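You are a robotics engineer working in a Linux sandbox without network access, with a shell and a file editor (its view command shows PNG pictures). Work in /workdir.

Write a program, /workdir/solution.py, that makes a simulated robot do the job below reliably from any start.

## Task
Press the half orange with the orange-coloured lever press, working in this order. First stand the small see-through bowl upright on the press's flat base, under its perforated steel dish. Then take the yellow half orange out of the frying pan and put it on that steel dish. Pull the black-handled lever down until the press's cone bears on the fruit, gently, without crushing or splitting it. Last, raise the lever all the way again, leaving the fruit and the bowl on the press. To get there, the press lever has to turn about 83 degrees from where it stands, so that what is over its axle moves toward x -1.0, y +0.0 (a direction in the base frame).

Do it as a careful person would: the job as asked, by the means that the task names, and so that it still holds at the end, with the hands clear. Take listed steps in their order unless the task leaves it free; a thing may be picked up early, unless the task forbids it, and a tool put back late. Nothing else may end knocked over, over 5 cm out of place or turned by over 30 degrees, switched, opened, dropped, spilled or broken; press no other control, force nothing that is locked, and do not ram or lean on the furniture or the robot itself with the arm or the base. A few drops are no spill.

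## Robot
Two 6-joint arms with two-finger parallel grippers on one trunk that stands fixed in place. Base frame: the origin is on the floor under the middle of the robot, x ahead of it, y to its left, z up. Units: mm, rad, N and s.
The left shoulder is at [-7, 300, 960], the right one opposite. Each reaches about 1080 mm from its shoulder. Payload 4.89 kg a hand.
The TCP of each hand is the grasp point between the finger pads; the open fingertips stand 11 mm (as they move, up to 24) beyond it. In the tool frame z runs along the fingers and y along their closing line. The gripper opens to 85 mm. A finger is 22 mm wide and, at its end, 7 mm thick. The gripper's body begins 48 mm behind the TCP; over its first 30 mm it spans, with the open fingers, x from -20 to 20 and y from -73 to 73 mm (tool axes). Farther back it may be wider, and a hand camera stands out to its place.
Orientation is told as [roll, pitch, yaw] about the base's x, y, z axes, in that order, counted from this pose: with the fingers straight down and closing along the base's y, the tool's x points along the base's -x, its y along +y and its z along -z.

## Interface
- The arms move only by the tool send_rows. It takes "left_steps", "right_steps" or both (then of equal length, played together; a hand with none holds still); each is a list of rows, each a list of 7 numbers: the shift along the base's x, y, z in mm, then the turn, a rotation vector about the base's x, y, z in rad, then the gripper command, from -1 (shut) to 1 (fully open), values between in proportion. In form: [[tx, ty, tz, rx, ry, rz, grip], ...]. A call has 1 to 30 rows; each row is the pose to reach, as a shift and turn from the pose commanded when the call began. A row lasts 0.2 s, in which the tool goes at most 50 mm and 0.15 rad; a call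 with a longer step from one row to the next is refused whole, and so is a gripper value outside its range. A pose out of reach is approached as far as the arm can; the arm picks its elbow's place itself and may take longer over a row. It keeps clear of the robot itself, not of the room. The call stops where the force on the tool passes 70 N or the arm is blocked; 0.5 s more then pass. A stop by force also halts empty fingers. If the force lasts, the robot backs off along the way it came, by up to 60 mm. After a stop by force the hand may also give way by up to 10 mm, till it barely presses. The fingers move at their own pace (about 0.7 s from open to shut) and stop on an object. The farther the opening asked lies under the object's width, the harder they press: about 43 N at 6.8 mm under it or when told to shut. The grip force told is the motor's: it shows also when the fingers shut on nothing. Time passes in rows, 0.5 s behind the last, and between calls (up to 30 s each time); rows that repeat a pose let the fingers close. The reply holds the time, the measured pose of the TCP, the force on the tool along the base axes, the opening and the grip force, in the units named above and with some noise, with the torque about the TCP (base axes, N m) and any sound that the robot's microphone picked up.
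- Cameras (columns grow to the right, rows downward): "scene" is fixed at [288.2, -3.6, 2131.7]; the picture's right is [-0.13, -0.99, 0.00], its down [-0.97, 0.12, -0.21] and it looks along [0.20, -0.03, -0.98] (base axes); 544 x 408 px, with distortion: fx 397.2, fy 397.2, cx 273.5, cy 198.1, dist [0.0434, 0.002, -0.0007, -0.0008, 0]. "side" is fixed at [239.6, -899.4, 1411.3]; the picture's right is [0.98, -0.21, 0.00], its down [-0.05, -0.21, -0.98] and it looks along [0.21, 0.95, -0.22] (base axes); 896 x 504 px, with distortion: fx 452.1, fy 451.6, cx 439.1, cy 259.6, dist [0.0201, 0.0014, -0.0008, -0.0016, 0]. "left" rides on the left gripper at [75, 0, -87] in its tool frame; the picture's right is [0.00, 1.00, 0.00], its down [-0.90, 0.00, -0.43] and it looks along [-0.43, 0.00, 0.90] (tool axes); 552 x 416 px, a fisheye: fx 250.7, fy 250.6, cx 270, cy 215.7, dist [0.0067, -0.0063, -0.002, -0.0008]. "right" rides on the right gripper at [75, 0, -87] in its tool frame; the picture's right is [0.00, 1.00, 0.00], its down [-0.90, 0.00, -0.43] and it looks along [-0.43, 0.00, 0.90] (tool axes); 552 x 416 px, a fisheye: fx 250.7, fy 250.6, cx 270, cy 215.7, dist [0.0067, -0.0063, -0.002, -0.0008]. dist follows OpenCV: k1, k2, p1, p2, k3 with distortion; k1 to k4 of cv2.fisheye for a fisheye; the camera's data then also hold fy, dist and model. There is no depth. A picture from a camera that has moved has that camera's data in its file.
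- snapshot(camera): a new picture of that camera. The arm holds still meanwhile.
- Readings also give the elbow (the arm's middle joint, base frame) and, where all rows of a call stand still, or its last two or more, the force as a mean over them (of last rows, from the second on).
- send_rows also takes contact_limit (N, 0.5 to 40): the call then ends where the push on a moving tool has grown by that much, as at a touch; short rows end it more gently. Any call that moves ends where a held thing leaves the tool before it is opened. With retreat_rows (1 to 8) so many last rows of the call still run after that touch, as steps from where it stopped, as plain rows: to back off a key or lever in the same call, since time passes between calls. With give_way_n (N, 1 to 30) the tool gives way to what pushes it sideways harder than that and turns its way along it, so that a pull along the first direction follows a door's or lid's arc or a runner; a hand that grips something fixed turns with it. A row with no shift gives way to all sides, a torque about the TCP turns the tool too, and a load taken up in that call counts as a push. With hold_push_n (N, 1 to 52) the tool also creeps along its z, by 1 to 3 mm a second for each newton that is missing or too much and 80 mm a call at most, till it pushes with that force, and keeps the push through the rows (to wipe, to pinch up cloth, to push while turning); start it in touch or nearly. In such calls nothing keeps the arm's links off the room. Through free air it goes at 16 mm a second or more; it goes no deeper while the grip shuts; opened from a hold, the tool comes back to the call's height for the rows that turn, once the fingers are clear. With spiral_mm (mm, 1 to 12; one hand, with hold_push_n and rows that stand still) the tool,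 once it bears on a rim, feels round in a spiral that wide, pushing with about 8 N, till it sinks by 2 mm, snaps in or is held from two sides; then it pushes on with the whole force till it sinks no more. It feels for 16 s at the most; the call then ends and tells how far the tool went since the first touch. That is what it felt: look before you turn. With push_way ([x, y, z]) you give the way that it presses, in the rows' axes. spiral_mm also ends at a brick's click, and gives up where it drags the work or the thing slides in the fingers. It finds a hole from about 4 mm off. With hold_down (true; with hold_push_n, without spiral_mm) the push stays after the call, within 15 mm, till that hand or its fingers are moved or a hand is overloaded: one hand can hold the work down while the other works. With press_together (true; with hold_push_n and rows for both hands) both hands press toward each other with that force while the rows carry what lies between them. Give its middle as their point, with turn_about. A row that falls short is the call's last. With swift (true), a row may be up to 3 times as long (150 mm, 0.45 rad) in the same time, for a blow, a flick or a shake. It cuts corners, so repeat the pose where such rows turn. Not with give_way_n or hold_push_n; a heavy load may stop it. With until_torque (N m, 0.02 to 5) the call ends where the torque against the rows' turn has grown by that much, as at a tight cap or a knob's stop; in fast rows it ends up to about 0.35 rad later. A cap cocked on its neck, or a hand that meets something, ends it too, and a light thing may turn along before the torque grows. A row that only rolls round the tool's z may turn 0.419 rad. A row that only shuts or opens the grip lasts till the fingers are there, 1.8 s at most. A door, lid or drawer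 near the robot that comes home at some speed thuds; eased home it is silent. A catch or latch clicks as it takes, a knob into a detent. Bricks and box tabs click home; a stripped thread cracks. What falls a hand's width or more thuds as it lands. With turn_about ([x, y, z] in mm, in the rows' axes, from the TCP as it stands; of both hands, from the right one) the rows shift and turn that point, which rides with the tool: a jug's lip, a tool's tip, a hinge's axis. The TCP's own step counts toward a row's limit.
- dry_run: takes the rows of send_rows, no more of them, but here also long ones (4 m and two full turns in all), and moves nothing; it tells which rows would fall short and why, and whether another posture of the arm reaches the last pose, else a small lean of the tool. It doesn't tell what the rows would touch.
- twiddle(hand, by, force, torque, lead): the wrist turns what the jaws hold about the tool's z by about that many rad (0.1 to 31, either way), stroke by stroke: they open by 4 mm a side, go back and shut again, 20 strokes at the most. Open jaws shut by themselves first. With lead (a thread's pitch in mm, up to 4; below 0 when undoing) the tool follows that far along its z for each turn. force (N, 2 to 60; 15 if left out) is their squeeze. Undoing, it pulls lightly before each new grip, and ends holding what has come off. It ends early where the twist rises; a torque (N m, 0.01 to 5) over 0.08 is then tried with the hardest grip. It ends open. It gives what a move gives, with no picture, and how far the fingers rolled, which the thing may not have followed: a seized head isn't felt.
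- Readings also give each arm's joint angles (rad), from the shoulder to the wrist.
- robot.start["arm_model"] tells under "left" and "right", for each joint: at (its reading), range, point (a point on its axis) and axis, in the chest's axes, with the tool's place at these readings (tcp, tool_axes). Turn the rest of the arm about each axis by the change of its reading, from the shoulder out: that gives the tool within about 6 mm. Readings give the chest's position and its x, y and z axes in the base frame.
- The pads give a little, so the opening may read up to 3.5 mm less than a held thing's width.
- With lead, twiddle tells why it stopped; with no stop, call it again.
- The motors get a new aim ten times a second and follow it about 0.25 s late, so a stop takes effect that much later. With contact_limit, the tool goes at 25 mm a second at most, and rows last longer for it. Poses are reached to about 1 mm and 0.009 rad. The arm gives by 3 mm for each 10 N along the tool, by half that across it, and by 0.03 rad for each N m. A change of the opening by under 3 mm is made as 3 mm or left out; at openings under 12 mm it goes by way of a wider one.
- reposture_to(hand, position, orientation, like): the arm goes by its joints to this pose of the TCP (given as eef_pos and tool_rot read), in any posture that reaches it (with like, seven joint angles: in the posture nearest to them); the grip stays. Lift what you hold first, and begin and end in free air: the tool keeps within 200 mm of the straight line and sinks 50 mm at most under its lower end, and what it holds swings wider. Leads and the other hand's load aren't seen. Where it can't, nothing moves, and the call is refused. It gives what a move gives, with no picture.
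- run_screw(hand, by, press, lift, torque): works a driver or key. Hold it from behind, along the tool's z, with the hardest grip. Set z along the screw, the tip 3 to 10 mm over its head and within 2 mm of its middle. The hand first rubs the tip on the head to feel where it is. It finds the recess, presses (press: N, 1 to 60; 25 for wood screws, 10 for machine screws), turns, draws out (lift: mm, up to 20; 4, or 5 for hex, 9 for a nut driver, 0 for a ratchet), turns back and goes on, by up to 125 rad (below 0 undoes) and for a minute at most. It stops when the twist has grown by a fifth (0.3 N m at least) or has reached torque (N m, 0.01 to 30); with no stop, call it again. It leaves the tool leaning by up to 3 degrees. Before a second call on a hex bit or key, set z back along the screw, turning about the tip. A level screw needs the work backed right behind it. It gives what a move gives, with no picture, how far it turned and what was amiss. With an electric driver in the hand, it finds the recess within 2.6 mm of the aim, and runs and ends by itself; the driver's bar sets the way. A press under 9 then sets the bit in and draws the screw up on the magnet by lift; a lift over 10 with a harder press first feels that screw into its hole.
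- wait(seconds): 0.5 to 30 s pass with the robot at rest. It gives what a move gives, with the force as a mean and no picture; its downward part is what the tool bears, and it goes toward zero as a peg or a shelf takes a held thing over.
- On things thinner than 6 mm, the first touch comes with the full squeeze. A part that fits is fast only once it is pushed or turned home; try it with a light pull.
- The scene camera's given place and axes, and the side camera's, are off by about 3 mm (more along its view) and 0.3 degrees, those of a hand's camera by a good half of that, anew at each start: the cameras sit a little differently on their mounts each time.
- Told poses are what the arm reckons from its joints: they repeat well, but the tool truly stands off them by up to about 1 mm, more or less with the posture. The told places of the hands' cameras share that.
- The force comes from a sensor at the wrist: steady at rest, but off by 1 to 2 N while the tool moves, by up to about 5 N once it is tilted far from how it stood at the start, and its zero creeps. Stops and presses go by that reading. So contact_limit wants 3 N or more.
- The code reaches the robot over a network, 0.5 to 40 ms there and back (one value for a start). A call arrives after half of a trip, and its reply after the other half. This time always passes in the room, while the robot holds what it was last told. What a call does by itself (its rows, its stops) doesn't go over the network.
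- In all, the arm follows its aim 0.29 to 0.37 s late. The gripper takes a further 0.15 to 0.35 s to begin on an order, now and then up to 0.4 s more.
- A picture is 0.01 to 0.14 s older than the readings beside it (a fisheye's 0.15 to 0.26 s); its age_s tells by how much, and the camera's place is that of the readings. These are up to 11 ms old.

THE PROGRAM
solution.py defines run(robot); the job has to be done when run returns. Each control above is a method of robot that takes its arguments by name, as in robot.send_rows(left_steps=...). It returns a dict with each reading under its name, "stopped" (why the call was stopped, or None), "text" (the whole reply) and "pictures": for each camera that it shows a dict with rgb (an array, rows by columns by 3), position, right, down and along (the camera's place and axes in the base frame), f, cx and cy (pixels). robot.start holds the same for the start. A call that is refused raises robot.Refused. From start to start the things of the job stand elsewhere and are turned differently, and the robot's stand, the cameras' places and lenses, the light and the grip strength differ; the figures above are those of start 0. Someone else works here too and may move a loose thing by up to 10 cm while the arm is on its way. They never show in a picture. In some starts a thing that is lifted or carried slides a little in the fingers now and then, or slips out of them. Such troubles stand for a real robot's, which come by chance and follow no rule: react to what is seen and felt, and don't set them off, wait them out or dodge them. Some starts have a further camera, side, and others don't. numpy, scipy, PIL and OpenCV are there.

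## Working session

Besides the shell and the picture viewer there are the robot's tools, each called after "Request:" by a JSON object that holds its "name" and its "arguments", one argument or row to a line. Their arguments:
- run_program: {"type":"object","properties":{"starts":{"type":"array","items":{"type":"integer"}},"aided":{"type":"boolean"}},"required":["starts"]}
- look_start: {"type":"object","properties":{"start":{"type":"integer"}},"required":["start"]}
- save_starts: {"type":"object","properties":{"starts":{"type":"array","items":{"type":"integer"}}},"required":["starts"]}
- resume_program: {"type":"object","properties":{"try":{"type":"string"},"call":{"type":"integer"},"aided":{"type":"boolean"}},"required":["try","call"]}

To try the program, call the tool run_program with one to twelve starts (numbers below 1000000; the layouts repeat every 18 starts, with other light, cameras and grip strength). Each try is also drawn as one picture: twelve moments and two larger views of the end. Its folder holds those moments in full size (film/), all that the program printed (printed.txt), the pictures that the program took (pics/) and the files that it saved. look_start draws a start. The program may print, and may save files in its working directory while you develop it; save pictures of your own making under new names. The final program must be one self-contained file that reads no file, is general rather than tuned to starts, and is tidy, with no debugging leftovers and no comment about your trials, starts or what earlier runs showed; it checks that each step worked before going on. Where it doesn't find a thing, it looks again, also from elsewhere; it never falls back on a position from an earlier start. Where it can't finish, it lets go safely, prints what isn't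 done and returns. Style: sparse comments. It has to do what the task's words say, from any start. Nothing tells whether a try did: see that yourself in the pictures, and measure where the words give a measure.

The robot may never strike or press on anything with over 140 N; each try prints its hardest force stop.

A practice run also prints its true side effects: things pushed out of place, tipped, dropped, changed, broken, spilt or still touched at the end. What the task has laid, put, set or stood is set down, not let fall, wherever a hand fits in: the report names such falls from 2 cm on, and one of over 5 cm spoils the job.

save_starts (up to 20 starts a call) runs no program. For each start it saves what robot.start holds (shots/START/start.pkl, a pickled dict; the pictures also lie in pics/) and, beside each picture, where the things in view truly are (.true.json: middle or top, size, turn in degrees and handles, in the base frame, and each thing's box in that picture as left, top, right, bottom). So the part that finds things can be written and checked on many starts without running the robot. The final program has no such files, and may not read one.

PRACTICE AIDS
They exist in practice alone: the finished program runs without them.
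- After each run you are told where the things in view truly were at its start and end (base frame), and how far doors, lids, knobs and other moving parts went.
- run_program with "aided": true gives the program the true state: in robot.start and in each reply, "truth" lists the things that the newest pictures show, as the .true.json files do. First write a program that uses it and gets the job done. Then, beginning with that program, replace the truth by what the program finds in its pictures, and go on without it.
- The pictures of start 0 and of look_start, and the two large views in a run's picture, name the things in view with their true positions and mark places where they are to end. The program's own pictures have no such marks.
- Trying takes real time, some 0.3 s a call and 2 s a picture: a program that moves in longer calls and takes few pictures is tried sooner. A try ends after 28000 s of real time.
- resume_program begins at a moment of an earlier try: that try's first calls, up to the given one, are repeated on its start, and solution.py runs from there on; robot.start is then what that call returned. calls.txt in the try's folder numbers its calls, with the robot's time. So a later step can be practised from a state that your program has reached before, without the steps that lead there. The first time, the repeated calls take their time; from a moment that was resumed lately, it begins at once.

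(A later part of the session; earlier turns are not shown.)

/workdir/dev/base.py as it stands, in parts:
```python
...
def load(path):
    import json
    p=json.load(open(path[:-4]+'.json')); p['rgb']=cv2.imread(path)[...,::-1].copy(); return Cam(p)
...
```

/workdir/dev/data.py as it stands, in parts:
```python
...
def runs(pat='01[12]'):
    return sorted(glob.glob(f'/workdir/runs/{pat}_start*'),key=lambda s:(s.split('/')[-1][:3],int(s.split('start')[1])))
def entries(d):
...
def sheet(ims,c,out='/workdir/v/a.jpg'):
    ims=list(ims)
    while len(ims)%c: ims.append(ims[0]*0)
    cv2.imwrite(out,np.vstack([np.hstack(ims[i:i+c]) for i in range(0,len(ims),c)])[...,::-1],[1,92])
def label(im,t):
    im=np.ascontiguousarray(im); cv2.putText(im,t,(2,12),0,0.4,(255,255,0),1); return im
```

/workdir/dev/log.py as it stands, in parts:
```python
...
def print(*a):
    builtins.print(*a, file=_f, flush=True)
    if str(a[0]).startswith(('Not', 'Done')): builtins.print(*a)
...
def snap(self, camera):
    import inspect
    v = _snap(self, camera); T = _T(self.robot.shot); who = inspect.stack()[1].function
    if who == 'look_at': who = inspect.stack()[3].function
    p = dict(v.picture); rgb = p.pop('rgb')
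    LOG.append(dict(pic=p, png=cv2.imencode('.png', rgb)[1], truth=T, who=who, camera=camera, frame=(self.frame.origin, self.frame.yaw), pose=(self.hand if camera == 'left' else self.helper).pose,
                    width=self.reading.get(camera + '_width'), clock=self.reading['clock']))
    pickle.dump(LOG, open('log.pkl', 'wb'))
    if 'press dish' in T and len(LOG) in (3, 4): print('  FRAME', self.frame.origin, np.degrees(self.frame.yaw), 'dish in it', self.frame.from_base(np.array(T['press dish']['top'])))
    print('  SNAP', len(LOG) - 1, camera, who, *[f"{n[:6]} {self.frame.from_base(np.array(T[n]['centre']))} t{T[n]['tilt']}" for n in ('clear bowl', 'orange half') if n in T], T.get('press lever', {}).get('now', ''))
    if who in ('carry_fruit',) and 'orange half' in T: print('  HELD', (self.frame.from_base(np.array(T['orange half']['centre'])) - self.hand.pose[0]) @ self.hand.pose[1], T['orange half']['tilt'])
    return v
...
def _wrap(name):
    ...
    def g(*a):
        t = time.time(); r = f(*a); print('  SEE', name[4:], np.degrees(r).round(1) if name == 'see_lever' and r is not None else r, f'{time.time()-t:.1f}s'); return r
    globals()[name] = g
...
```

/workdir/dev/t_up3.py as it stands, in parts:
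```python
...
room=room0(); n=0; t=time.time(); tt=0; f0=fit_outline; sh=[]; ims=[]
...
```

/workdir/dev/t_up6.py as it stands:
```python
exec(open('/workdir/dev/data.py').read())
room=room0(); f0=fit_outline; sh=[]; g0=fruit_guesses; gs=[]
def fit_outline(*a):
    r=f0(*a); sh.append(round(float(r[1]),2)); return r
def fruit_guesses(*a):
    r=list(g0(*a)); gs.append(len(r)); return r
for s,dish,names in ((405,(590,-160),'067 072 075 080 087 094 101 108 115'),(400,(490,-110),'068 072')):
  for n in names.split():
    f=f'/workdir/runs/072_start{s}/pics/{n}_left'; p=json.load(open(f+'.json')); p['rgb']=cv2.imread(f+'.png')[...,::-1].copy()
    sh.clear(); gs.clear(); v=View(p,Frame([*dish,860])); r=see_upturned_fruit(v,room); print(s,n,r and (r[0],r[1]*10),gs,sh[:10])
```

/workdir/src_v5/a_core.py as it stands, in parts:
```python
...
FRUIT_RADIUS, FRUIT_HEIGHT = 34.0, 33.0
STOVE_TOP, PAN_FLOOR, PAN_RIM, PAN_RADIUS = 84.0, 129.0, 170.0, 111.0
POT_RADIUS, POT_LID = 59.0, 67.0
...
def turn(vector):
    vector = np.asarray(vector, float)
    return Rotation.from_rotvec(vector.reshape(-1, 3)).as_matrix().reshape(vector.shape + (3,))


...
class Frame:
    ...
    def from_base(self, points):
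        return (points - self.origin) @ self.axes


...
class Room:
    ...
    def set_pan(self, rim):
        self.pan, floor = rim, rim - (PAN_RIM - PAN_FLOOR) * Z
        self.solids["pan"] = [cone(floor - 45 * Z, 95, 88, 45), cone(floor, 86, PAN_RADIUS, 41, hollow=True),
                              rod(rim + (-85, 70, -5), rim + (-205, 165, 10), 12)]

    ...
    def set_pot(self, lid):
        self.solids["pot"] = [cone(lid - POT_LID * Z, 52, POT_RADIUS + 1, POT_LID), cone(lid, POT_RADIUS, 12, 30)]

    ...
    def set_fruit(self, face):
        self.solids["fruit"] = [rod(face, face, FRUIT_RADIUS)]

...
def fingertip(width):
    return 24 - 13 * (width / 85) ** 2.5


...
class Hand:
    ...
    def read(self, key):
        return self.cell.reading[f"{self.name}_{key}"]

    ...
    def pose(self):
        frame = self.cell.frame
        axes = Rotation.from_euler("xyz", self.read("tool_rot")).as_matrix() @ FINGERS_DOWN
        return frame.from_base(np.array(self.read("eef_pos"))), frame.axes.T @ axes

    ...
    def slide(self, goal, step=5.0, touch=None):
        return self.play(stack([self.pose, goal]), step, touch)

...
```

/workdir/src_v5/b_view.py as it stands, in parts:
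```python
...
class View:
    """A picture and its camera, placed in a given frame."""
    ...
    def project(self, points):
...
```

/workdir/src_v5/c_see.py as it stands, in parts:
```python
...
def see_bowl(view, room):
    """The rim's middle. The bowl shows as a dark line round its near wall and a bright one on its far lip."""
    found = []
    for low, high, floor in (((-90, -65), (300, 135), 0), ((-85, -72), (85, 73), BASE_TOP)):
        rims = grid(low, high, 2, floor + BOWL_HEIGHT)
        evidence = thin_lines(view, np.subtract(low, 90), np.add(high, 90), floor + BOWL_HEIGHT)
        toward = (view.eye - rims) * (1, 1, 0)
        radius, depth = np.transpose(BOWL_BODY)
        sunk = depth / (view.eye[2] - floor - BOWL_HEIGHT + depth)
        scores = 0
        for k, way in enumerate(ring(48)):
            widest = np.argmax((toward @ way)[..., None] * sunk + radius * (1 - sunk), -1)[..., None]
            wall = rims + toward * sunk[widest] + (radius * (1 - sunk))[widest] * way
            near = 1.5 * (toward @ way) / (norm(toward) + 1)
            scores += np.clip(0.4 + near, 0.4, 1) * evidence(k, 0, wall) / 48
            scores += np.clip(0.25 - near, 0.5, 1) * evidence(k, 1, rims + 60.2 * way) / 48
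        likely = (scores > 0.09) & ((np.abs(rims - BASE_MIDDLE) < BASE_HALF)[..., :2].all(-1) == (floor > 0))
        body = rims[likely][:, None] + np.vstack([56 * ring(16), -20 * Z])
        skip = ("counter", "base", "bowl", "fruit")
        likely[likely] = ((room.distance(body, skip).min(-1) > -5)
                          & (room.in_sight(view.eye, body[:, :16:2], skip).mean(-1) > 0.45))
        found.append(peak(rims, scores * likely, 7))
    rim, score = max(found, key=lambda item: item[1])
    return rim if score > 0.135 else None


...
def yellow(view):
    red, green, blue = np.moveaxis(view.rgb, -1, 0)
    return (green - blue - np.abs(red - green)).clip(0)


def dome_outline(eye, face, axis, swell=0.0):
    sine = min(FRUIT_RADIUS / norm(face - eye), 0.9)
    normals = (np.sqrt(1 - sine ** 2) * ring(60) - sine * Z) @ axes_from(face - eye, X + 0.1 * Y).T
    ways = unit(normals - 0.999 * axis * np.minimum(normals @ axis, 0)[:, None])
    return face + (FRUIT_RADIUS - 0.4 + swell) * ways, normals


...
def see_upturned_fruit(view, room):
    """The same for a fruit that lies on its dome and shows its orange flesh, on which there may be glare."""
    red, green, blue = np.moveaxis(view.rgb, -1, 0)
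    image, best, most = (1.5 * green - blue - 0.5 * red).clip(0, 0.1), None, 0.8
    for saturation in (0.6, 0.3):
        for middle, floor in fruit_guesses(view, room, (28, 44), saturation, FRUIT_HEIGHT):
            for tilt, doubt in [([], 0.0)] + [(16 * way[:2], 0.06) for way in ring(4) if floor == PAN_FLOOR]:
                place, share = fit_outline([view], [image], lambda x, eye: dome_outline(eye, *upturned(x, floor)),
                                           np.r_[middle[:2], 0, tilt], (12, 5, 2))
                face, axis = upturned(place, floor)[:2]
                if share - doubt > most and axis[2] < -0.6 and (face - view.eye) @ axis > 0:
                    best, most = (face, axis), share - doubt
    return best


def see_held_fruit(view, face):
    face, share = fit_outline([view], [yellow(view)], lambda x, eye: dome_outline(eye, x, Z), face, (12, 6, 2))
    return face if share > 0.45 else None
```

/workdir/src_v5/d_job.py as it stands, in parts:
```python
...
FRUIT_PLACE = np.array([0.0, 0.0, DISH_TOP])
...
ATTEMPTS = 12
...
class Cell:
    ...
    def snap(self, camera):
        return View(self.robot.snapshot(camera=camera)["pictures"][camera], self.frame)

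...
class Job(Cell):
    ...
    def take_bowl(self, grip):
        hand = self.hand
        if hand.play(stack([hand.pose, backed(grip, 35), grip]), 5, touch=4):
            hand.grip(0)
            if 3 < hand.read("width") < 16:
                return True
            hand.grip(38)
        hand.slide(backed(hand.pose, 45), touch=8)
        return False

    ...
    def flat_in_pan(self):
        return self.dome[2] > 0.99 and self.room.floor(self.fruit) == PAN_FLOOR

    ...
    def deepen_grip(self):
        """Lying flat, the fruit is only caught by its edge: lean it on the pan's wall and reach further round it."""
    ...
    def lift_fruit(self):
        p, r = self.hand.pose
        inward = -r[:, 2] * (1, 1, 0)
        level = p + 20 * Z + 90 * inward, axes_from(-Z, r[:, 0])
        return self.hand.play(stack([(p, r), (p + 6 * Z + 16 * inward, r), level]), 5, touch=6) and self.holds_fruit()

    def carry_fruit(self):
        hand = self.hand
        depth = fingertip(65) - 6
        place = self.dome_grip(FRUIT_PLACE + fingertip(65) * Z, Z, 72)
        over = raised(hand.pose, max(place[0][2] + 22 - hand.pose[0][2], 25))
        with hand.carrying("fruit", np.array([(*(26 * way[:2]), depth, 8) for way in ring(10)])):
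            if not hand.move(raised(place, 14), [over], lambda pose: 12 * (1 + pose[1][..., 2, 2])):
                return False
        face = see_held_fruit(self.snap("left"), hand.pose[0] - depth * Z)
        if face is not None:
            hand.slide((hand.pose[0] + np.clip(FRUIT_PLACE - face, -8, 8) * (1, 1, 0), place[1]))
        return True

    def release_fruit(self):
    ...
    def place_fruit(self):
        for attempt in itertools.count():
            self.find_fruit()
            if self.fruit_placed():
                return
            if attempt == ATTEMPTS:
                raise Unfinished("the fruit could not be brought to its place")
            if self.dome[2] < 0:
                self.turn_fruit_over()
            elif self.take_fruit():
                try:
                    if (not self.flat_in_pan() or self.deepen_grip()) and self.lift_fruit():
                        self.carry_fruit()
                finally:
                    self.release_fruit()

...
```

```bash
cd /workdir; cat > dev/t_held.py <<'E'
exec(open('/workdir/dev/data.py').read())
def held(view, pose, t0):
    p, r = pose
    def model(x): return p + r @ x[:3], turn(-x[3] / FRUIT_RADIUS * r[:, 1]) @ -r[:, 2]
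    x, share = fit_outline([view], [yellow(view)], lambda x, eye: dome_outline(eye, *model(x)), np.array([-4, 0, 11, t0], float), (12, 6, 2))
    return x[:3], round(np.degrees(x[3] / FRUIT_RADIUS)), round(float(share), 2)
for d in runs('02[245]')+runs('048')+runs('052')+runs('059')+runs('064')+runs('07[5-8]'):
    for l in entries(d):
        if l['who'] in ('carry_fruit','state') and l['fruit'] is not None and l['width']<67:
            v=View(l['picture'],Frame(*l['frame'])); hand=round(np.degrees(np.arccos(min(1,-l['pose'][1][2,2]))))
            print(l['tag'],l['ftilt'],hand,*held(v,l['pose'],0),'|',*held(v,l['pose'],12))
E
python dev/t_held.py | sed 's/  */ /g'
```

```text
022_6:7 2 0 [-9.1 -2.4 16.6] 5 0.62 | [-9.2 -2.4 16.5] 6 0.62
022_7:7 1 0 [-6.3 -1.2 16.2] 0 0.6 | [-6.3 -1.2 16.3] 0 0.6
022_12:7 6 0 [-5.2 0.3 15.3] -2 0.58 | [-5.2 0.3 15.3] -2 0.58
022_21:9 1 0 [-8.9 1.5 14.6] 6 0.65 | [-8.9 1.5 14.6] 6 0.65
022_22:7 2 0 [-6.2 0.5 12.1] 4 0.73 | [-6.3 0.5 12.1] 4 0.73
022_23:7 2 0 [-5.5 1.3 13.2] 3 0.78 | [-5.5 1.3 13.2] 3 0.78
022_24:19 7 0 [-3.2 0.6 11.6] -7 0.52 | [-3.1 0.6 12.5] -8 0.53
022_25:9 3 1 [-5.4 -1.8 13.4] 0 0.57 | [-5.4 -1.8 13.4] 0 0.57
022_26:7 2 0 [-5.7 1. 12.3] 4 0.75 | [-5.7 1. 12.2] 3 0.73
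022_27:7 3 0 [-9.1 -0.5 19.2] 6 0.68 | [-9. -0.5 19. ] 6 0.67
022_28:7 1 0 [-7.5 -1. 17.2] 5 0.85 | [-7.5 -1. 17.2] 5 0.85
022_29:9 5 0 [-6.7 0.1 17.1] 11 0.73 | [-6.7 0.2 17.1] 11 0.73
024_30:7 7 0 [-4.9 -2.7 19.7] -4 0.62 | [-4.9 -2.7 19.7] -4 0.62
024_31:7 2 0 [-6.6 -3.3 11.2] 4 0.57 | [-6.6 -3.3 11.2] 4 0.58
024_32:11 1 0 [-5.6 -0.4 10.8] 3 0.73 | [-5.6 -0.4 10.8] 3 0.73
024_33:9 2 0 [-5.9 -0.6 12.4] 0 0.7 | [-5.9 -0.6 12.4] 0 0.7
024_34:7 2 0 [-7.7 0.5 12.8] 5 0.63 | [-7.7 0.5 12.7] 5 0.63
024_35:9 5 0 [-8.6 -0.6 17. ] 4 0.82 | [-8.6 -0.6 17. ] 5 0.85
024_36:7 31 0 [-6.4 1.9 18.8] 30 0.97 | [-6.4 1.9 18.8] 33 0.97
024_37:7 1 0 [-7.8 -0.8 11. ] 4 0.68 | [-7.8 -0.8 11. ] 4 0.68
024_38:9 1 0 [-11.1 -3.4 14.1] 5 0.62 | [-11.1 -3.4 14.1] 5 0.62
024_39:7 7 0 [-3.6 -1.1 16.7] -5 0.55 | [-3.7 -1.1 16. ] -3 0.57
024_40:7 1 0 [-7.4 1.5 17.2] 6 0.65 | [-7.5 1.4 17.3] 6 0.67
024_41:7 0 0 [-10. -1.1 16.3] 5 0.52 | [-10.1 -1.1 16.8] 4 0.5
025_12:7 16 0 [-7.7 0.6 12.8] 30 0.62 | [-7.6 0.6 12.6] 29 0.63
025_29:11 3 0 [-11.3 -0.5 15.9] 5 0.7 | [-11.3 -0.5 15.9] 5 0.7
025_30:7 38 0 [-7.2 -2.9 15.2] 27 0.75 | [-7.2 -2.9 15.2] 31 0.75
025_31:7 2 0 [-7.3 -3.4 8.5] 3 0.6 | [-7.3 -3.4 8.5] 3 0.6
025_36:7 5 0 [-8.6 1.7 18.8] 3 0.77 | [-8.6 1.7 18.8] 3 0.77
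025_39:13 4 0 [-7.5 -1.1 9.9] 1 0.65 | [-7.5 -1.1 9.9] 1 0.65
048_29:7 32 0 [-7.6 -0.7 18.7] 24 0.88 | [-7.6 -0.7 18.7] 33 0.88
048_35:7 4 0 [-8.7 -0.3 17.9] 4 0.88 | [-8.7 -0.3 17.9] 4 0.88
048_37:7 3 0 [-6.5 -1. 11.6] 2 0.67 | [-6.5 -1. 11.6] 2 0.67
048_42:11 7 0 [-7. 0.5 15.4] 6 0.85 | [-7. 0.5 15.5] 6 0.87
048_43:7 1 0 [-8.7 -0.5 18.8] 5 0.7 | [-8.7 -0.5 18.8] 5 0.7
048_44:7 2 0 [-7.8 -0.7 14.8] 1 0.63 | [-7.9 -0.7 14.1] 3 0.67
048_45:7 7 0 [-4.8 -0.6 17.7] -3 0.77 | [-4.8 -0.6 17.7] -3 0.77
048_46:7 2 0 [-5. 1.5 13.6] 3 0.68 | [-5. 1.5 13.6] 3 0.68
048_47:7 2 1 [-9.5 -0.2 14.9] 6 0.58 | [-9.5 -0.2 14.9] 6 0.58
048_48:7 2 0 [-8.4 0.1 13.1] 5 0.6 | [-8.4 0.1 13.1] 5 0.6
048_49:7 4 0 [-7.9 -0.9 10.2] 2 0.63 | [-7.9 -0.9 10.1] 2 0.65
048_107:9 3 0 [-5.8 0.4 17.5] 3 0.57 | [-5.8 0.4 17.5] 3 0.57
052_203:7 1 0 [-6.8 -0.4 14.2] 1 0.53 | [-6.8 -0.4 14.2] 1 0.53
052_207:9 35 0 [-5.9 -1. 17.1] 25 0.87 | [-5.9 -1. 17.1] 30 0.87
052_209:11 6 0 [-2.2 2.4 12.3] -1 0.72 | [-2.2 2.4 12.4] -1 0.72
059_64:10 2 0 [-6.1 0.4 17.4] 0 0.57 | [-6.1 0.4 17.3] 1 0.57
059_65:10 2 0 [-9.3 -1. 16.6] 7 0.78 | [-9.3 -1. 16.6] 7 0.78
059_66:10 3 0 [-7.8 -1.5 12.5] 2 0.72 | [-7.8 -1.5 12.5] 2 0.72
059_67:10 2 0 [-9.3 0.8 17.7] 3 0.7 | [-9.3 0.8 17.7] 2 0.7
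064_302:7 3 0 [-5.4 1.2 12.3] 3 0.6 | [-5.4 1.2 12.3] 3 0.6
064_309:7 9 0 [-2.3 0.8 13. ] -3 0.73 | [-2.3 0.8 13. ] -3 0.73
075_400:0 44 1 [-8.6 -1.3 17.8] 28 0.65 | [-8.6 -1.3 17.8] 42 0.65
075_400:1 44 1 [-8.4 -1.2 17.3] 25 0.68 | [-8.4 -1.2 17.3] 49 0.68
076_400:0 38 38 [-10.9 -1.8 18. ] 5 0.95 | [-10.9 -1.8 18. ] 5 0.95
076_400:1 38 38 [-11.1 -1.8 18.2] 6 0.98 | [-11.1 -1.8 18.2] 6 0.98
077_400:0 30 30 [-10.5 -1.6 17.1] 4 0.93 | [-10.5 -1.6 17.1] 4 0.93
077_400:1 30 30 [-10.3 -1.6 17. ] 4 0.9 | [-10.3 -1.6 17. ] 4 0.9
078_400:0 19 20 [-10.2 -1.5 17.1] 4 0.77 | [-10.2 -1.5 17.1] 4 0.77
078_400:1 19 20 [-10.3 -1.6 17.3] 4 0.77 | [-10.3 -1.6 17.3] 4 0.77
```

```bash
cd /workdir && python - <<'E'
p='src/c_see.py'; s=open(p).read()
old=s[s.index('def see_held_fruit'):]
old=old[:old.index('else None')+len('else None')]
new='''def see_held_fruit(view, face, pivot):
    """The middle of the cut face of a fruit in the hand, and how far it has turned about the line between the pads."""
    def outline(x, eye):
        return dome_outline(eye, x[:3], turn(x[3] / FRUIT_RADIUS * pivot)[:, 2])

    place, share = fit_outline([view], [yellow(view)], outline, np.r_[face, 0], (12, 6, 2))
    return (place[:3], abs(place[3]) / FRUIT_RADIUS) if share > 0.45 else (face, 0.0)'''
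s=s.replace(old,new)
s=s.replace('''    image, best, most = (1.5 * green - blue - 0.5 * red).clip(0, 0.1), None, 0.8
''','''    image, best, most = np.maximum(1.5 * green - blue - 0.5 * red, green - 0.72).clip(0, 0.1), None, 0.8
''')
open(p,'w').write(s)
E
python dev/t_up6.py; cat > dev/t_held2.py <<'E'
exec(open('/workdir/dev/data.py').read())
A=[];B=[];T=[]
for d in runs('02[245]')+runs('048')+runs('052')+runs('059')+runs('064'):
    for l in entries(d):
        if l['who']=='carry_fruit' and l['fruit'] is not None:
            fr=Frame(*l['frame']); v=View(l['picture'],fr); p,r=l['pose']; g=p-(fingertip(65)-6)*Z
            true=fr.from_base(np.array(l['truth']['orange half']['centre']))
            old=fit_outline([v],[yellow(v)],lambda x,eye:dome_outline(eye,x,Z),g,(12,6,2))[0]; new,t=see_held_fruit(v,g,r[:,1])
            T.append((l['ftilt'],round(np.degrees(t))))
            if l['ftilt']<10: A.append((old-true)@r); B.append((new-true)@r)
print(np.mean(A,0),np.std(A,0),np.abs(A).max(0)); print(np.mean(B,0),np.std(B,0),np.abs(B).max(0)); print(sorted(T,key=lambda t:t[1])[-9:])
E
python dev/t_held2.py
```

```text
405 067 (array([ 87.3, 274.6, 162. ]), array([ -0.,  -0., -10.])) [2, 2] [1.0, 1.0, 1.0, 1.0, 0.78, 1.0, 1.0, 1.0, 1.0, 0.78]
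405 072 (array([ 88.1, 274.9, 162. ]), array([ -0.,  -0., -10.])) [0, 2] [1.0, 1.0, 1.0, 1.0, 1.0, 1.0, 1.0, 1.0, 1.0, 1.0]
405 075 (array([ 87.2, 274.5, 162. ]), array([ -0.,  -0., -10.])) [2, 2] [1.0, 1.0, 0.78, 0.93, 1.0, 1.0, 1.0, 0.78, 0.93, 1.0]
405 080 (array([ 87.7, 275.3, 162. ]), array([ -0.,  -0., -10.])) [0, 2] [1.0, 1.0, 1.0, 1.0, 1.0, 1.0, 1.0, 1.0, 1.0, 1.0]
405 087 (array([ 87.8, 275. , 162. ]), array([ -0.,  -0., -10.])) [0, 2] [1.0, 1.0, 1.0, 1.0, 1.0, 1.0, 1.0, 1.0, 1.0, 1.0]
405 094 (array([ 87.7, 274.5, 162. ]), array([ -0.,  -0., -10.])) [0, 2] [1.0, 1.0, 1.0, 1.0, 1.0, 1.0, 1.0, 1.0, 1.0, 1.0]
405 101 None [0, 0] []
405 108 (array([ 87.7, 274.6, 162. ]), array([ -0.,  -0., -10.])) [0, 2] [1.0, 1.0, 1.0, 1.0, 1.0, 1.0, 1.0, 1.0, 1.0, 1.0]
405 115 (array([ 88. , 274.5, 162. ]), array([ -0.,  -0., -10.])) [0, 2] [1.0, 1.0, 1.0, 1.0, 1.0, 1.0, 1.0, 1.0, 1.0, 1.0]
400 068 (array([ 82.3, 213.5, 162. ]), array([ -0.,  -0., -10.])) [2, 2] [0.98, 0.98, 0.98, 0.98, 0.98, 0.98, 0.98, 0.98, 0.98, 0.98]
400 072 (array([ 82.7, 212.9, 162. ]), array([ -0.,  -0., -10.])) [2, 2] [0.22, 0.22, 1.0, 1.0, 1.0, 1.0, 1.0, 1.0, 1.0, 1.0]
[-1.3 -0.5 20.2] [1.4 1.6 2.4] [ 4.7  3.7 23.9]
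[-1.8 -0.5 19.9] [1.7 1.5 2.1] [ 4.9  3.7 23.7]
[(1, 7), (5, 11), (16, 25), (3, 25), (38, 30), (35, 31), (32, 34), (31, 40), (7, 324)]
```

```bash
cd /workdir && cat > dev/t_held2.py <<'E'
exec(open('/workdir/dev/data.py').read())
D=[l for d in runs('02[245]')+runs('048')+runs('052')+runs('059')+runs('064')+runs('075') for l in entries(d) if l['who'] in('carry_fruit','state') and l['fruit'] is not None and l['width']<67]
def see(view, face, pivot, t0):
    def outline(x, eye):
        return dome_outline(eye, x[:3], turn(np.sin(x[3] / FRUIT_RADIUS) * pivot)[:, 2])
    place, share = fit_outline([view], [yellow(view)], outline, np.r_[face, t0], (12, 6, 2))
    return place[:3], np.sin(place[3] / FRUIT_RADIUS), share
for off,t0 in (((0,0,11.3),0),((-4,0,11.3),0),((-4,0,14),0),((0,0,14),0),((0,0,11.3),-6),((-3,0,14),-6),((-9,0,11.3),0)):
    B=[];T=[]
    for l in D:
        fr=Frame(*l['frame']); v=View(l['picture'],fr); p,r=l['pose']
        true=fr.from_base(np.array(l['truth']['orange half']['centre']))
        new,t,sh=see(v,p+r@off,r[:,1],t0); T.append((l['ftilt'],round(np.degrees(t)),l['tag'][:7]))
        if l['ftilt']<10: B.append((new-true)@r)
    print(off,t0,np.mean(B,0),np.std(B,0),np.abs(B).max(0),[t for t in T if abs(t[1])>10 or t[0]>10])
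E
python dev/t_held2.py
```

```text
(0, 0, 11.3) 0 [-1.8 -0.5 19.9] [1.7 1.5 2.1] [ 4.9  3.7 23.7] [(7, -34, '022_24:'), (5, -11, '022_29:'), (31, -24, '024_36:'), (16, -24, '025_12:'), (38, -29, '025_30:'), (32, -34, '048_29:'), (3, -27, '048_107'), (35, -33, '052_207'), (44, -30, '075_400'), (44, -30, '075_400')]
(-4, 0, 11.3) 0 [-1.7 -0.5 19.9] [1.7 1.5 2.2] [ 4.9  3.7 23.5] [(5, -11, '022_29:'), (31, -28, '024_36:'), (16, -25, '025_12:'), (38, -26, '025_30:'), (32, -24, '048_29:'), (35, -27, '052_207'), (44, -26, '075_400'), (44, -45, '075_400')]
(-4, 0, 14) 0 [-1.7 -0.5 20. ] [1.7 1.5 2.2] [ 4.9  3.7 24.2] [(5, -11, '022_29:'), (31, -44, '024_36:'), (16, -26, '025_12:'), (38, -34, '025_30:'), (32, -34, '048_29:'), (35, -28, '052_207'), (44, -29, '075_400'), (44, -29, '075_400')]
(0, 0, 14) 0 [-1.7 -0.5 20.2] [1.7 1.6 2.2] [ 4.9  3.7 23.9] [(5, -11, '022_29:'), (31, -47, '024_36:'), (16, -23, '025_12:'), (38, -50, '025_30:'), (32, -28, '048_29:'), (35, -46, '052_207'), (44, -25, '075_400'), (44, -27, '075_400')]
(0, 0, 11.3) -6 [-2.  -0.5 20.1] [1.6 1.5 2. ] [ 4.9  3.8 23.7] [(2, -29, '022_22:'), (2, -32, '022_23:'), (5, -11, '022_29:'), (2, -29, '024_34:'), (31, -44, '024_36:'), (16, -19, '025_12:'), (38, -28, '025_30:'), (32, -26, '048_29:'), (7, -25, '048_42:'), (3, -26, '048_107'), (35, -49, '052_207'), (3, -32, '064_302'), (9, -42, '064_309'), (44, -29, '075_400'), (44, -30, '075_400')]
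(-3, 0, 14) -6 [-2.  -0.5 20. ] [1.8 1.5 2.1] [ 6.3  3.8 23.9] [(1, -32, '022_21:'), (7, -44, '022_24:'), (5, -11, '022_29:'), (31, -23, '024_36:'), (0, -29, '024_41:'), (16, -26, '025_12:'), (38, -27, '025_30:'), (32, -33, '048_29:'), (2, -39, '048_47:'), (4, -32, '048_49:'), (3, -40, '048_107'), (35, -24, '052_207'), (2, -32, '059_65:'), (3, -45, '064_302'), (44, -27, '075_400'), (44, -27, '075_400')]
(-9, 0, 11.3) 0 [-1.9 -0.5 19.9] [1.7 1.5 2.2] [ 4.9  3.7 23.5] [(7, -46, '022_24:'), (5, -27, '022_29:'), (1, -45, '024_32:'), (31, -31, '024_36:'), (16, -29, '025_12:'), (38, -38, '025_30:'), (32, -28, '048_29:'), (3, -25, '048_107'), (35, -28, '052_207'), (44, -30, '075_400'), (44, -30, '075_400')]
```

```bash
cd /workdir && python - <<'E'
p='src/c_see.py'; s=open(p).read()
i=s.index('def see_held_fruit'); j=s.index('else (face, 0.0)')+len('else (face, 0.0)')
s=s[:i]+'''def see_held_fruit(view, p, r):
    """The middle of the cut face of a fruit in an upright hand, and how far it has turned between the pads."""
    def outline(x, eye):
        return dome_outline(eye, x[:3], turn(np.sin(x[3] / FRUIT_RADIUS) * r[:, 1])[:, 2])

    place, share = fit_outline([view], [yellow(view)], outline, np.r_[p + r @ (-3, 0, 14), 0], (12, 6, 2))
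    return (place[:3], abs(np.sin(place[3] / FRUIT_RADIUS))) if share > 0.45 else (p, 0.0)'''+s[j:]
open(p,'w').write(s)
p='src/d_job.py'; s=open(p).read()
old='''        face = see_held_fruit(self.snap("left"), hand.pose[0] - depth * Z)
        if face is not None:
            hand.slide((hand.pose[0] + np.clip(FRUIT_PLACE - face, -8, 8) * (1, 1, 0), place[1]))
        return True
'''
new='''        face, _ = see_held_fruit(self.snap("left"), *hand.pose)
        hand.slide((hand.pose[0] + np.clip(FRUIT_PLACE - face, -8, 8) * (1, 1, 0), place[1]))
'''
assert old in s; s=s.replace(old,new)
old='''lambda pose: 12 * (1 + pose[1][..., 2, 2])):
                return False
'''
assert old in s; s=s.replace(old,old.replace('return False','return'))
old='''    def carry_fruit(self):
'''
new='''    def fruit_hangs_level(self):
        """A fruit that has turned between the pads is top-heavy and may swing out of them."""
        return see_held_fruit(self.snap("left"), *self.hand.pose)[1] < 0.3

    def carry_fruit(self):
'''
s=s.replace(old,new)
old='''                    if (not self.flat_in_pan() or self.deepen_grip()) and self.lift_fruit():
                        self.carry_fruit()
'''
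new='''                    lifted = (not self.flat_in_pan() or self.deepen_grip()) and self.lift_fruit()
                    if lifted and (attempt >= ATTEMPTS // 2 or self.fruit_hangs_level()):
                        self.carry_fruit()
'''
assert old in s; s=s.replace(old,new)
open(p,'w').write(s)
E
sed -i "s/if who in ('carry_fruit',)/if who in ('carry_fruit', 'fruit_hangs_level')/; s/else r, f'{time/else r, f'{time/" dev/log.py
cat > dev/e15.py <<'E'


# ---- resume overlay: go on after the pinch
def run(robot):
    first = pickle.load(open('/workdir/shots/4/start.pkl', 'rb'))
    for k in ('arm_model', 'chest position'):
        robot.start.setdefault(k, first[k])
    job = Job(robot)
    job.frame = Frame((490.0, -110.0, 860.0), 0.0)
    job.room.set_pan(np.array([110.0, 275.0, PAN_RIM])); job.room.set_fruit(np.array([185.0, 270.0, 150.0]))
    job.room.set_pot(np.array([282.0, -35.0, POT_LID]))
    job.hand.opening = 61.5
    ok = job.lift_fruit(), job.fruit_hangs_level(); builtins.print(ok)
    job.release_fruit()
    job.place_fruit()
    print("Done", job.fruit, job.dome)
E
./mk.sh log e15; python dev/t_up3.py
```

```text
454 0.17674803733825684
```

Request:
{"name": "resume_program", "arguments": {
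  "try": "072_start400",
  "call": 42,
  "aided": true
}}

```text
start 400: the program ran to its end; ended at 197 s after 43 calls; force stops 0; side effects: none; picture: runs/079_start400/film.png
truly, at the start (base frame, mm): clear bowl middle [775.0, -1.0, 883.0], turned 1.0 degrees; press foot top [485.0, -110.0, 874.0], turned -90.0 degrees; orange half middle [600.0, 165.0, 1005.0], turned 0.0 degrees; press dish top [490.0, -110.0, 1032.0], turned -90.0 degrees; press lever middle [577.0, -110.0, 1221.0], turned to 95.0 degrees (shut 0.0, open 95.0); steel plate middle [650.0, -250.0, 1570.0], turned 0.0 degrees; yellow-rimmed sieve middle [650.0, -284.0, 1610.0], turned -90.0 degrees
truly, at the end (base frame, mm): clear bowl middle [479.0, -109.0, 897.0], turned -36.0 degrees; press foot top [485.0, -110.0, 874.0], turned -90.0 degrees; orange half middle [488.0, -108.0, 1048.0], turned -40.0 degrees; press dish top [490.0, -110.0, 1032.0], turned -90.0 degrees; press lever middle [577.0, -110.0, 1221.0], turned to 95.0 degrees (shut 0.0, open 95.0); citrus press middle [505.0, -110.0, 976.0], turned -90.0 degrees; salt bowl lid middle [772.0, -145.0, 939.0], turned 0.0 degrees; frying pan middle [548.0, 210.0, 1016.0], turned 142.0 degrees; salt bowl middle [772.0, -145.0, 891.0], turned 0.0 degrees; steel plate middle [650.0, -250.0, 1570.0], turned 0.0 degrees
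truly, parts that move: press lever turns from 0 (shut) to 95 (open) degrees: 95 at the start, 95 to 95 on the way, 95 at the end; right stove knob turns from 0 (shut) to 160 (open) degrees: 0 at the start, 0 to 0 on the way, 0 at the end
(True, np.True_)
Done [ -4.8   2.4 172. ] [0. 0. 1.]
```

```bash
cd /workdir && grep -vE "PLAN|SEE pan|upturned" runs/079_start400/log.txt | cut -c1-165 | head -44
```

```text
 113 l lift_fruit 29 [133.4 269.5 172.7] w 65.5 8.6 F [ 0.5 -0.7 -1.4] 
 115 l lift_fruit 3 [130.  270.2 173.6] w 65.5 8.3 F [ 0.5 -0.9 -0.8] 
  SNAP 0 left fruit_hangs_level clear  [-11.   1.  37.] t0 orange [132. 270. 178.] t18 95.0
  HELD [-2.  -0.2 -4.4] 18
  SEE held_fruit (array([141.1, 268.6, 147.1]), np.float64(0.08011718407906232)) 0.0s
 119 l slide<release_fruit 27 [130.1 269.3 146.9] w 65.5 7.9 F [ 0.1 -0.3  1.4] ): the force on the tool changed by as muc
 121 l grip<release_fruit 3 [130.1 269.3 147. ] w 76.8 0.2 F [ 0.  -0.6  0.9] 
 124 l slide<release_fruit 9 [129.6 269.6 184.9] w 76.8 0.0 F [ 0.1 -0.4  0.2] 
 125 l follow<move<look_at 3 [136.  269.5 198.3] w 76.8 0.0 F [ 0.8 -0.8 -0.1] 
 127 l follow<move<look_at 5 [177.3 270.  282.9] w 76.8 0.1 F [ 0.  -0.8 -0.1] 
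  SNAP 1 left find_fruit clear  [-11.   1.  37.] t0 orange [136. 269. 145.] t0 95.0
  SEE fruit (array([136.2, 266.9, 129. ]), array([0., 0., 1.])) 0.0s
 129 l grip<reach_fruit<take_fruit<place_fruit 3 [177.4 270.  283.1] w 85.2 0.0 F [ 0.  -0.7 -0.1] 
 131 l follow<move<reach_fruit 5 [136.5 267.3 188.6] w 85.2 0.1 F [ 0.1 -1.2  0.6] 
  FRAME [ 490. -110.  860.] 0.0 dish in it [  0.   0. 172.]
  SNAP 2 left reach_fruit clear  [-11.   1.  37.] t0 orange [136. 269. 145.] t0 95.0
  SEE fruit (array([135.4, 267.3, 129. ]), array([0., 0., 1.])) 0.0s
 133 l take_fruit<place_fruit 7 [135.6 266.8 163.3] w 85.2 0.1 F [ 0.1 -0.6  0.5] 
 135 l grip<take_fruit<place_fruit 3 [135.6 266.8 163.3] w 76.3 0.1 F [-0.1 -0.7  0.7] 
 140 l slide<take_fruit<place_fruit 30 [135.1 267.5 143.3] w 76.3 0.1 F [ 0.5 -0.7  1.7] ): the force on the tool changed by as muc
 141 l slide<take_fruit<place_fruit 2 [135.3 267.5 145.3] w 76.3 0.1 F [ 0.2 -0.3  0.2] 
 143 l grip<pinch<take_fruit<place_fruit 3 [135.1 267.  146.8] w 65.3 7.4 F [ 0.1 -1.1  2.3] 
 144 l grip<pinch<take_fruit<place_fruit 3 [135.2 266.8 145.9] w 68.9 0.0 F [ 0.2 -0.9  1.3] 
 147 l grip<pinch<take_fruit<place_fruit 3 [135.2 266.9 147.1] w 64.8 9.7 F [ 0.3 -0.8  2.5] 
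 152 l deepen_grip<place_fruit 25 [166.7 269.  163.5] w 64.8 9.3 F [ 1.2 -1.5 -1.1] 
 155 l slide<deepen_grip<place_fruit 11 [185.1 267.7 165.2] w 64.8 9.2 F [ 1.4 -0.7 -1.1] 
 156 l slide<deepen_grip<place_fruit 2 [185.4 267.3 164. ] w 64.8 8.7 F [ 1.  -1.1 -1.1] 
 157 l slide<deepen_grip<place_fruit 2 [185.4 267.5 162.9] w 64.8 9.3 F [ 1.1 -0.7 -0.2] 
 158 l slide<deepen_grip<place_fruit 2 [185.3 267.5 162.8] w 64.8 9.2 F [ 0.7 -0.6  3. ] 
 160 l grip<deepen_grip<place_fruit 3 [185.2 267.5 162.9] w 69.1 0.1 F [ 1.  -0.8 -0.3] 
 163 l slide<deepen_grip<place_fruit 10 [187.6 267.5 153.3] w 69.1 0.0 F [ 0.5 -0.3  1.4] 
 165 l grip<pinch<deepen_grip<place_fruit 3 [187.1 267.5 153.7] w 65.5 7.1 F [ 0.8 -0.6  1.7] 
 166 l grip<pinch<deepen_grip<place_fruit 3 [188.  267.5 152.8] w 68.9 0.0 F [ 0.9 -0.7  1.2] 
 168 l grip<pinch<deepen_grip<place_fruit 3 [187.5 267.4 153.3] w 65.3 8.9 F [ 0.7 -1.2  0.4] 
 174 l lift_fruit<place_fruit 29 [135.1 267.9 171.9] w 65.3 9.4 F [ 0.5 -0.4 -1.3] 
 175 l lift_fruit<place_fruit 3 [131.7 267.7 173.1] w 65.3 8.9 F [ 0.3 -0.9 -1. ] 
  FRAME [ 490. -110.  860.] 0.0 dish in it [  0.   0. 172.]
  SNAP 3 left fruit_hangs_level clear  [-11.   1.  37.] t0 orange [139. 268. 179.] t3 95.0
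  HELD [-7.3  0.3 -5.9] 3
  SEE held_fruit (array([141.7, 266.3, 153.2]), np.float64(0.05004316372988897)) 0.0s
 177 l follow<move<carry_fruit 3 [125.6 260.1 182.5] w 65.3 9.4 F [-0.1 -0.4 -1.1] 
 181 l follow<move<carry_fruit 20 [  8.1  75.9 239.4] w 65.3 8.7 F [ 0.   0.  -0.6] 
 186 l follow<move<carry_fruit 11 [ -0.7   0.  203.2] w 65.3 9.3 F [-0.2 -0.7 -0.5] 
  SNAP 4 left carry_fruit clear  [-11.   1.  37.] t0 orange [  4.  -5. 209.] t3 95.0
```

```bash
cd /workdir && cat > dev/t_held3.py <<'E'
exec(open('/workdir/dev/data.py').read())
ims=[]
for d,i in (('079_start400',0),('079_start400',3),('075_start400',0),('078_start400',0),('025_start12',7),('048_start44',7)):
    l=entries('/workdir/runs/'+d)[i]; v=View(l['picture'],Frame(*l['frame'])); p,r=l['pose']
    def outline(x, eye): return dome_outline(eye, x[:3], turn(np.sin(x[3] / FRUIT_RADIUS) * r[:, 1]) @ -r[:,2])
    x,share=fit_outline([v],[yellow(v)],outline,np.r_[p+r@(-3,0,14),0],(12,6,2))
    s=2.5; u0=np.int32(v.project(p+r@(-5,0,5))*s)
    pair=[]
    for img in (v.rgb,np.repeat(yellow(v)[...,None],3,-1)*1.5):
        im=cv2.resize(np.uint8(img.clip(0,1)*255),None,fx=s,fy=s,interpolation=cv2.INTER_CUBIC)
        for u in v.project(outline(x,v.eye)[0]): cv2.circle(im,tuple(np.int32((u+.5)*s)),2,(255,0,0),-1)
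        pair.append(label(im[u0[1]-220:u0[1]+220,u0[0]-230:u0[0]+230],f"{d} true {l['ftilt']} est {np.degrees(np.sin(x[3]/34)):.0f}"))
    ims+=pair
sheet(ims,4)
E
python dev/t_held3.py
```

```text
(no output)
```

View /workdir/v/a.jpg

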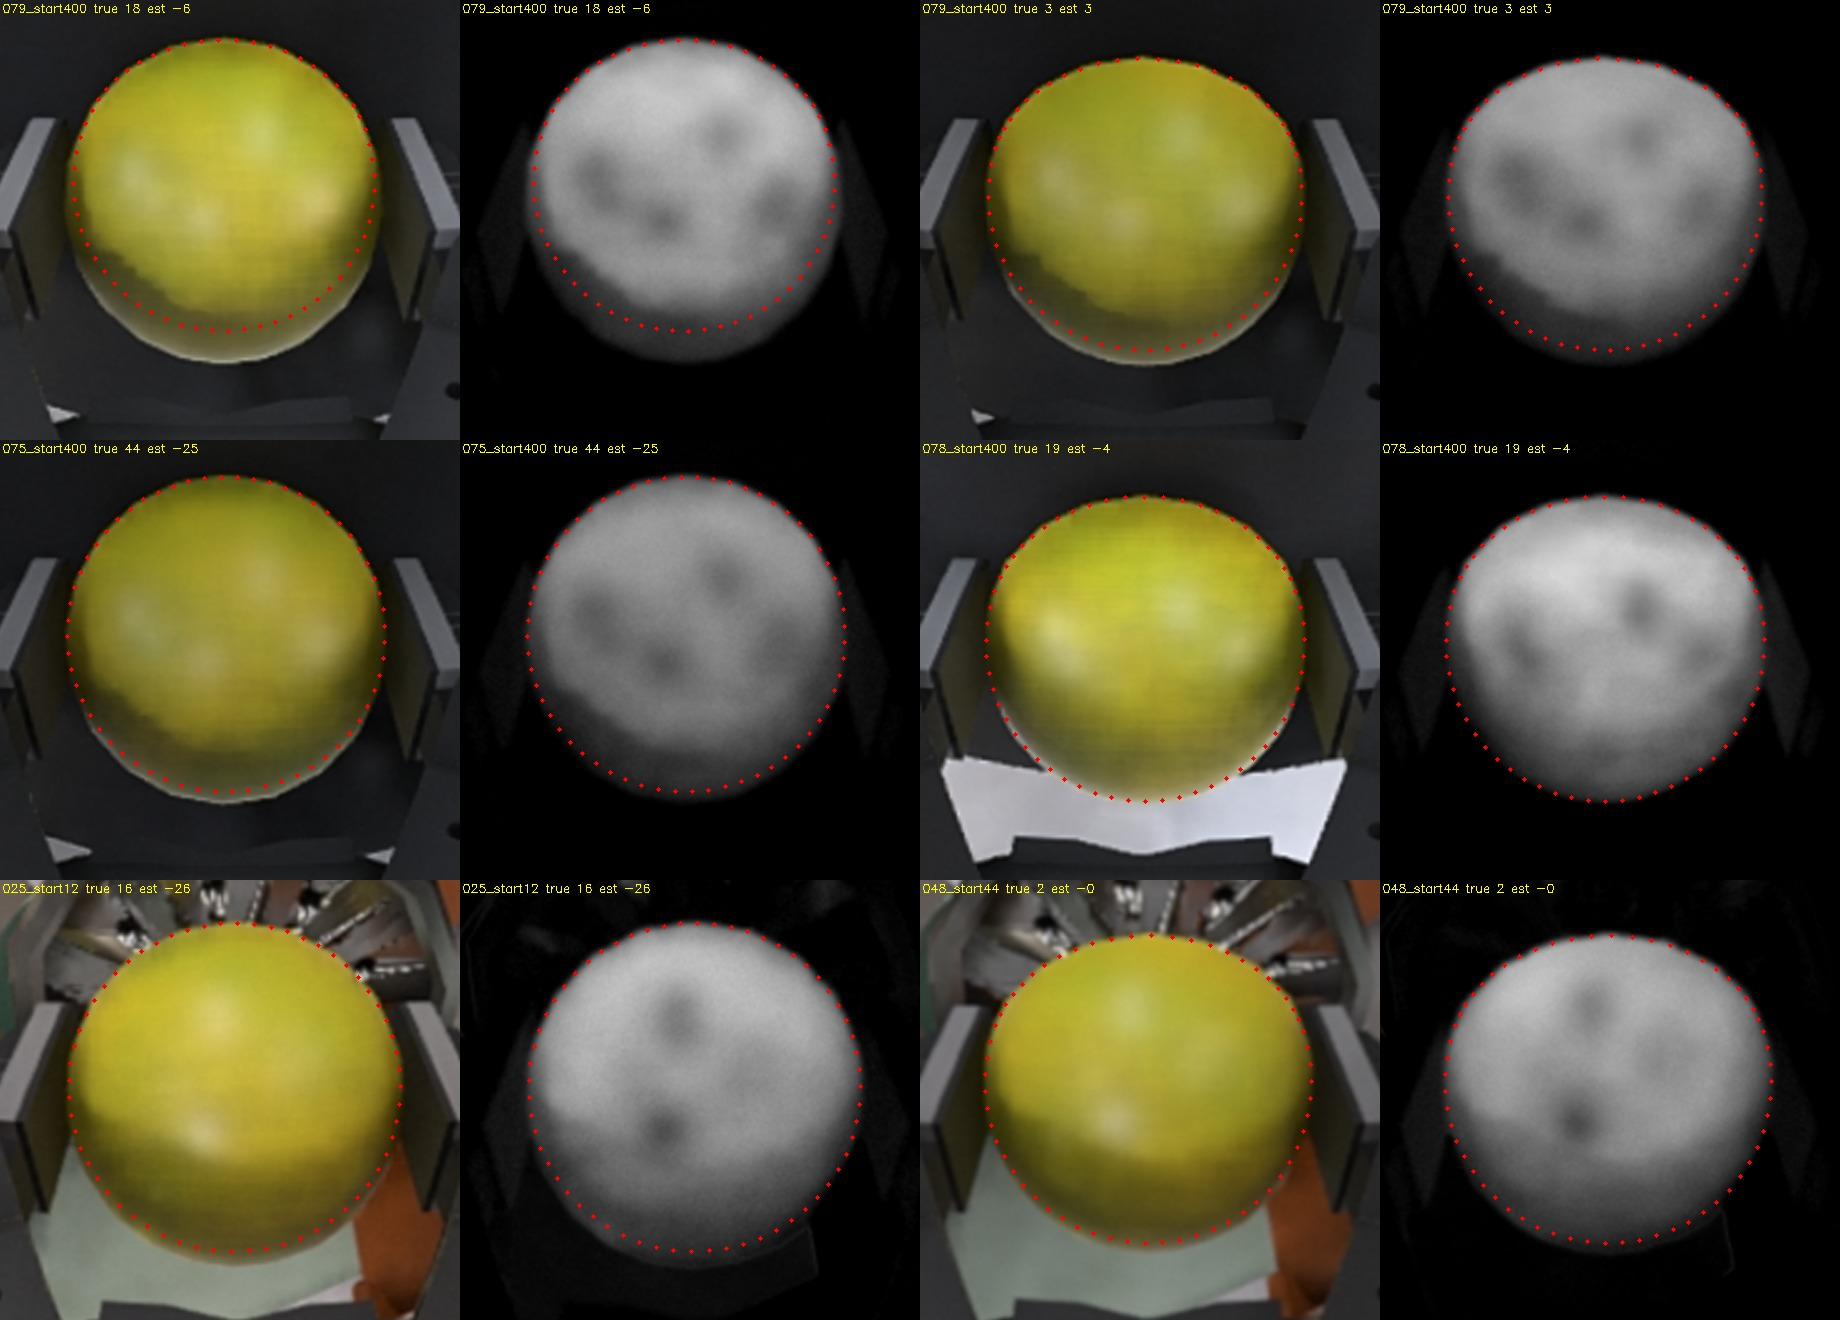

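```bash
cd /workdir && cat > dev/t_held2.py <<'E'
exec(open('/workdir/dev/data.py').read())
D=[l for d in runs('02[245]')+runs('048')+runs('052')+runs('059')+runs('064')+runs('07[59]') for l in entries(d) if l['who'] in('carry_fruit','state','fruit_hangs_level') and l['fruit'] is not None and l['width']<67]
def see(view, face, pivot, f):
    def outline(x, eye):
        return dome_outline(eye, x[:3], turn(np.sin(x[3] / FRUIT_RADIUS) * pivot)[:, 2])
    place, share = fit_outline([view], [f(yellow(view))], outline, np.r_[face, 0], (12, 6, 2))
    return place[:3], np.sin(place[3] / FRUIT_RADIUS), share
for name,f in (('raw',lambda y:y),('.08',lambda y:y.clip(0,.08)),('.03-.1',lambda y:y.clip(.03,.1)),('.12',lambda y:y.clip(0,.12)),('.03-.13',lambda y:y.clip(.03,.13)),('.16',lambda y:y.clip(0,.16)),('.04-.16',lambda y:y.clip(.04,.16)),('.2',lambda y:y.clip(0,.2))):
    B=[];T=[];S=[]
    for l in D:
        fr=Frame(*l['frame']); v=View(l['picture'],fr); p,r=l['pose']
        true=fr.from_base(np.array(l['truth']['orange half']['centre']))
        new,t,sh=see(v,p+r@(-3,0,14),r[:,1],f); T.append((l['ftilt'],round(np.degrees(t)))); S.append(sh)
        if l['ftilt']<10: B.append((new-true)@r)
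    print(name,np.mean(B,0),np.std(B,0),np.abs(B).max(0),np.percentile(S,[0,50]).round(2)*100,[t for t in T if abs(t[1])>9 or t[0]>10])
E
python dev/t_held2.py
```

```text
raw [-1.7 -0.5 20.2] [1.6 1.5 2.3] [ 4.9  3.8 25.8] [48. 65.] [(5, -11), (31, -51), (16, -24), (38, -53), (32, -26), (35, -25), (44, -26), (44, -27), (18, -5)]
.08 [ 0.2 -0.6 17.7] [1.6 1.5 2.3] [ 4.7  3.7 22. ] [78. 92.] [(31, -33), (16, -24), (38, -31), (32, -52), (35, -27), (44, -26), (44, -27), (18, -26)]
.03-.1 [-0.3 -0.7 18.8] [1.7 1.5 2.4] [ 4.4  4.  23.2] [82. 95.] [(31, -33), (16, -39), (38, -25), (32, -34), (35, -31), (44, -39), (44, -26), (18, -28)]
.12 [-0.4 -0.6 18.8] [1.7 1.6 2.2] [ 4.3  3.9 22.8] [82. 95.] [(31, -32), (16, -36), (38, -51), (32, -49), (35, -27), (44, -25), (44, -26), (18, -28)]
.03-.13 [-0.6 -0.7 19.6] [1.7 1.5 2.3] [ 4.1  4.  23.8] [80. 92.] [(31, -36), (16, -31), (38, -38), (32, -29), (35, -30), (44, -27), (44, -27), (18, -31)]
.16 [-0.9 -0.7 19.5] [1.7 1.6 2.2] [ 4.2  3.9 23.5] [73. 88.] [(5, -10), (31, -35), (1, -41), (16, -38), (38, -38), (32, -27), (35, -29), (44, -53), (44, -53), (18, -30)]
.04-.16 [-0.9 -0.7 20.4] [1.7 1.5 2.3] [ 4.3  4.  24.4] [68. 85.] [(31, -29), (1, -47), (16, -24), (38, -32), (32, -34), (35, -36), (44, -39), (44, -39), (18, -27)]
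.2 [-1.2 -0.7 19.8] [1.7 1.5 2.2] [ 4.5  3.9 23.7] [68. 83.] [(5, -11), (31, -29), (1, -36), (16, -40), (38, -31), (32, -27), (35, -25), (44, -27), (44, -44), (18, -24)]
```

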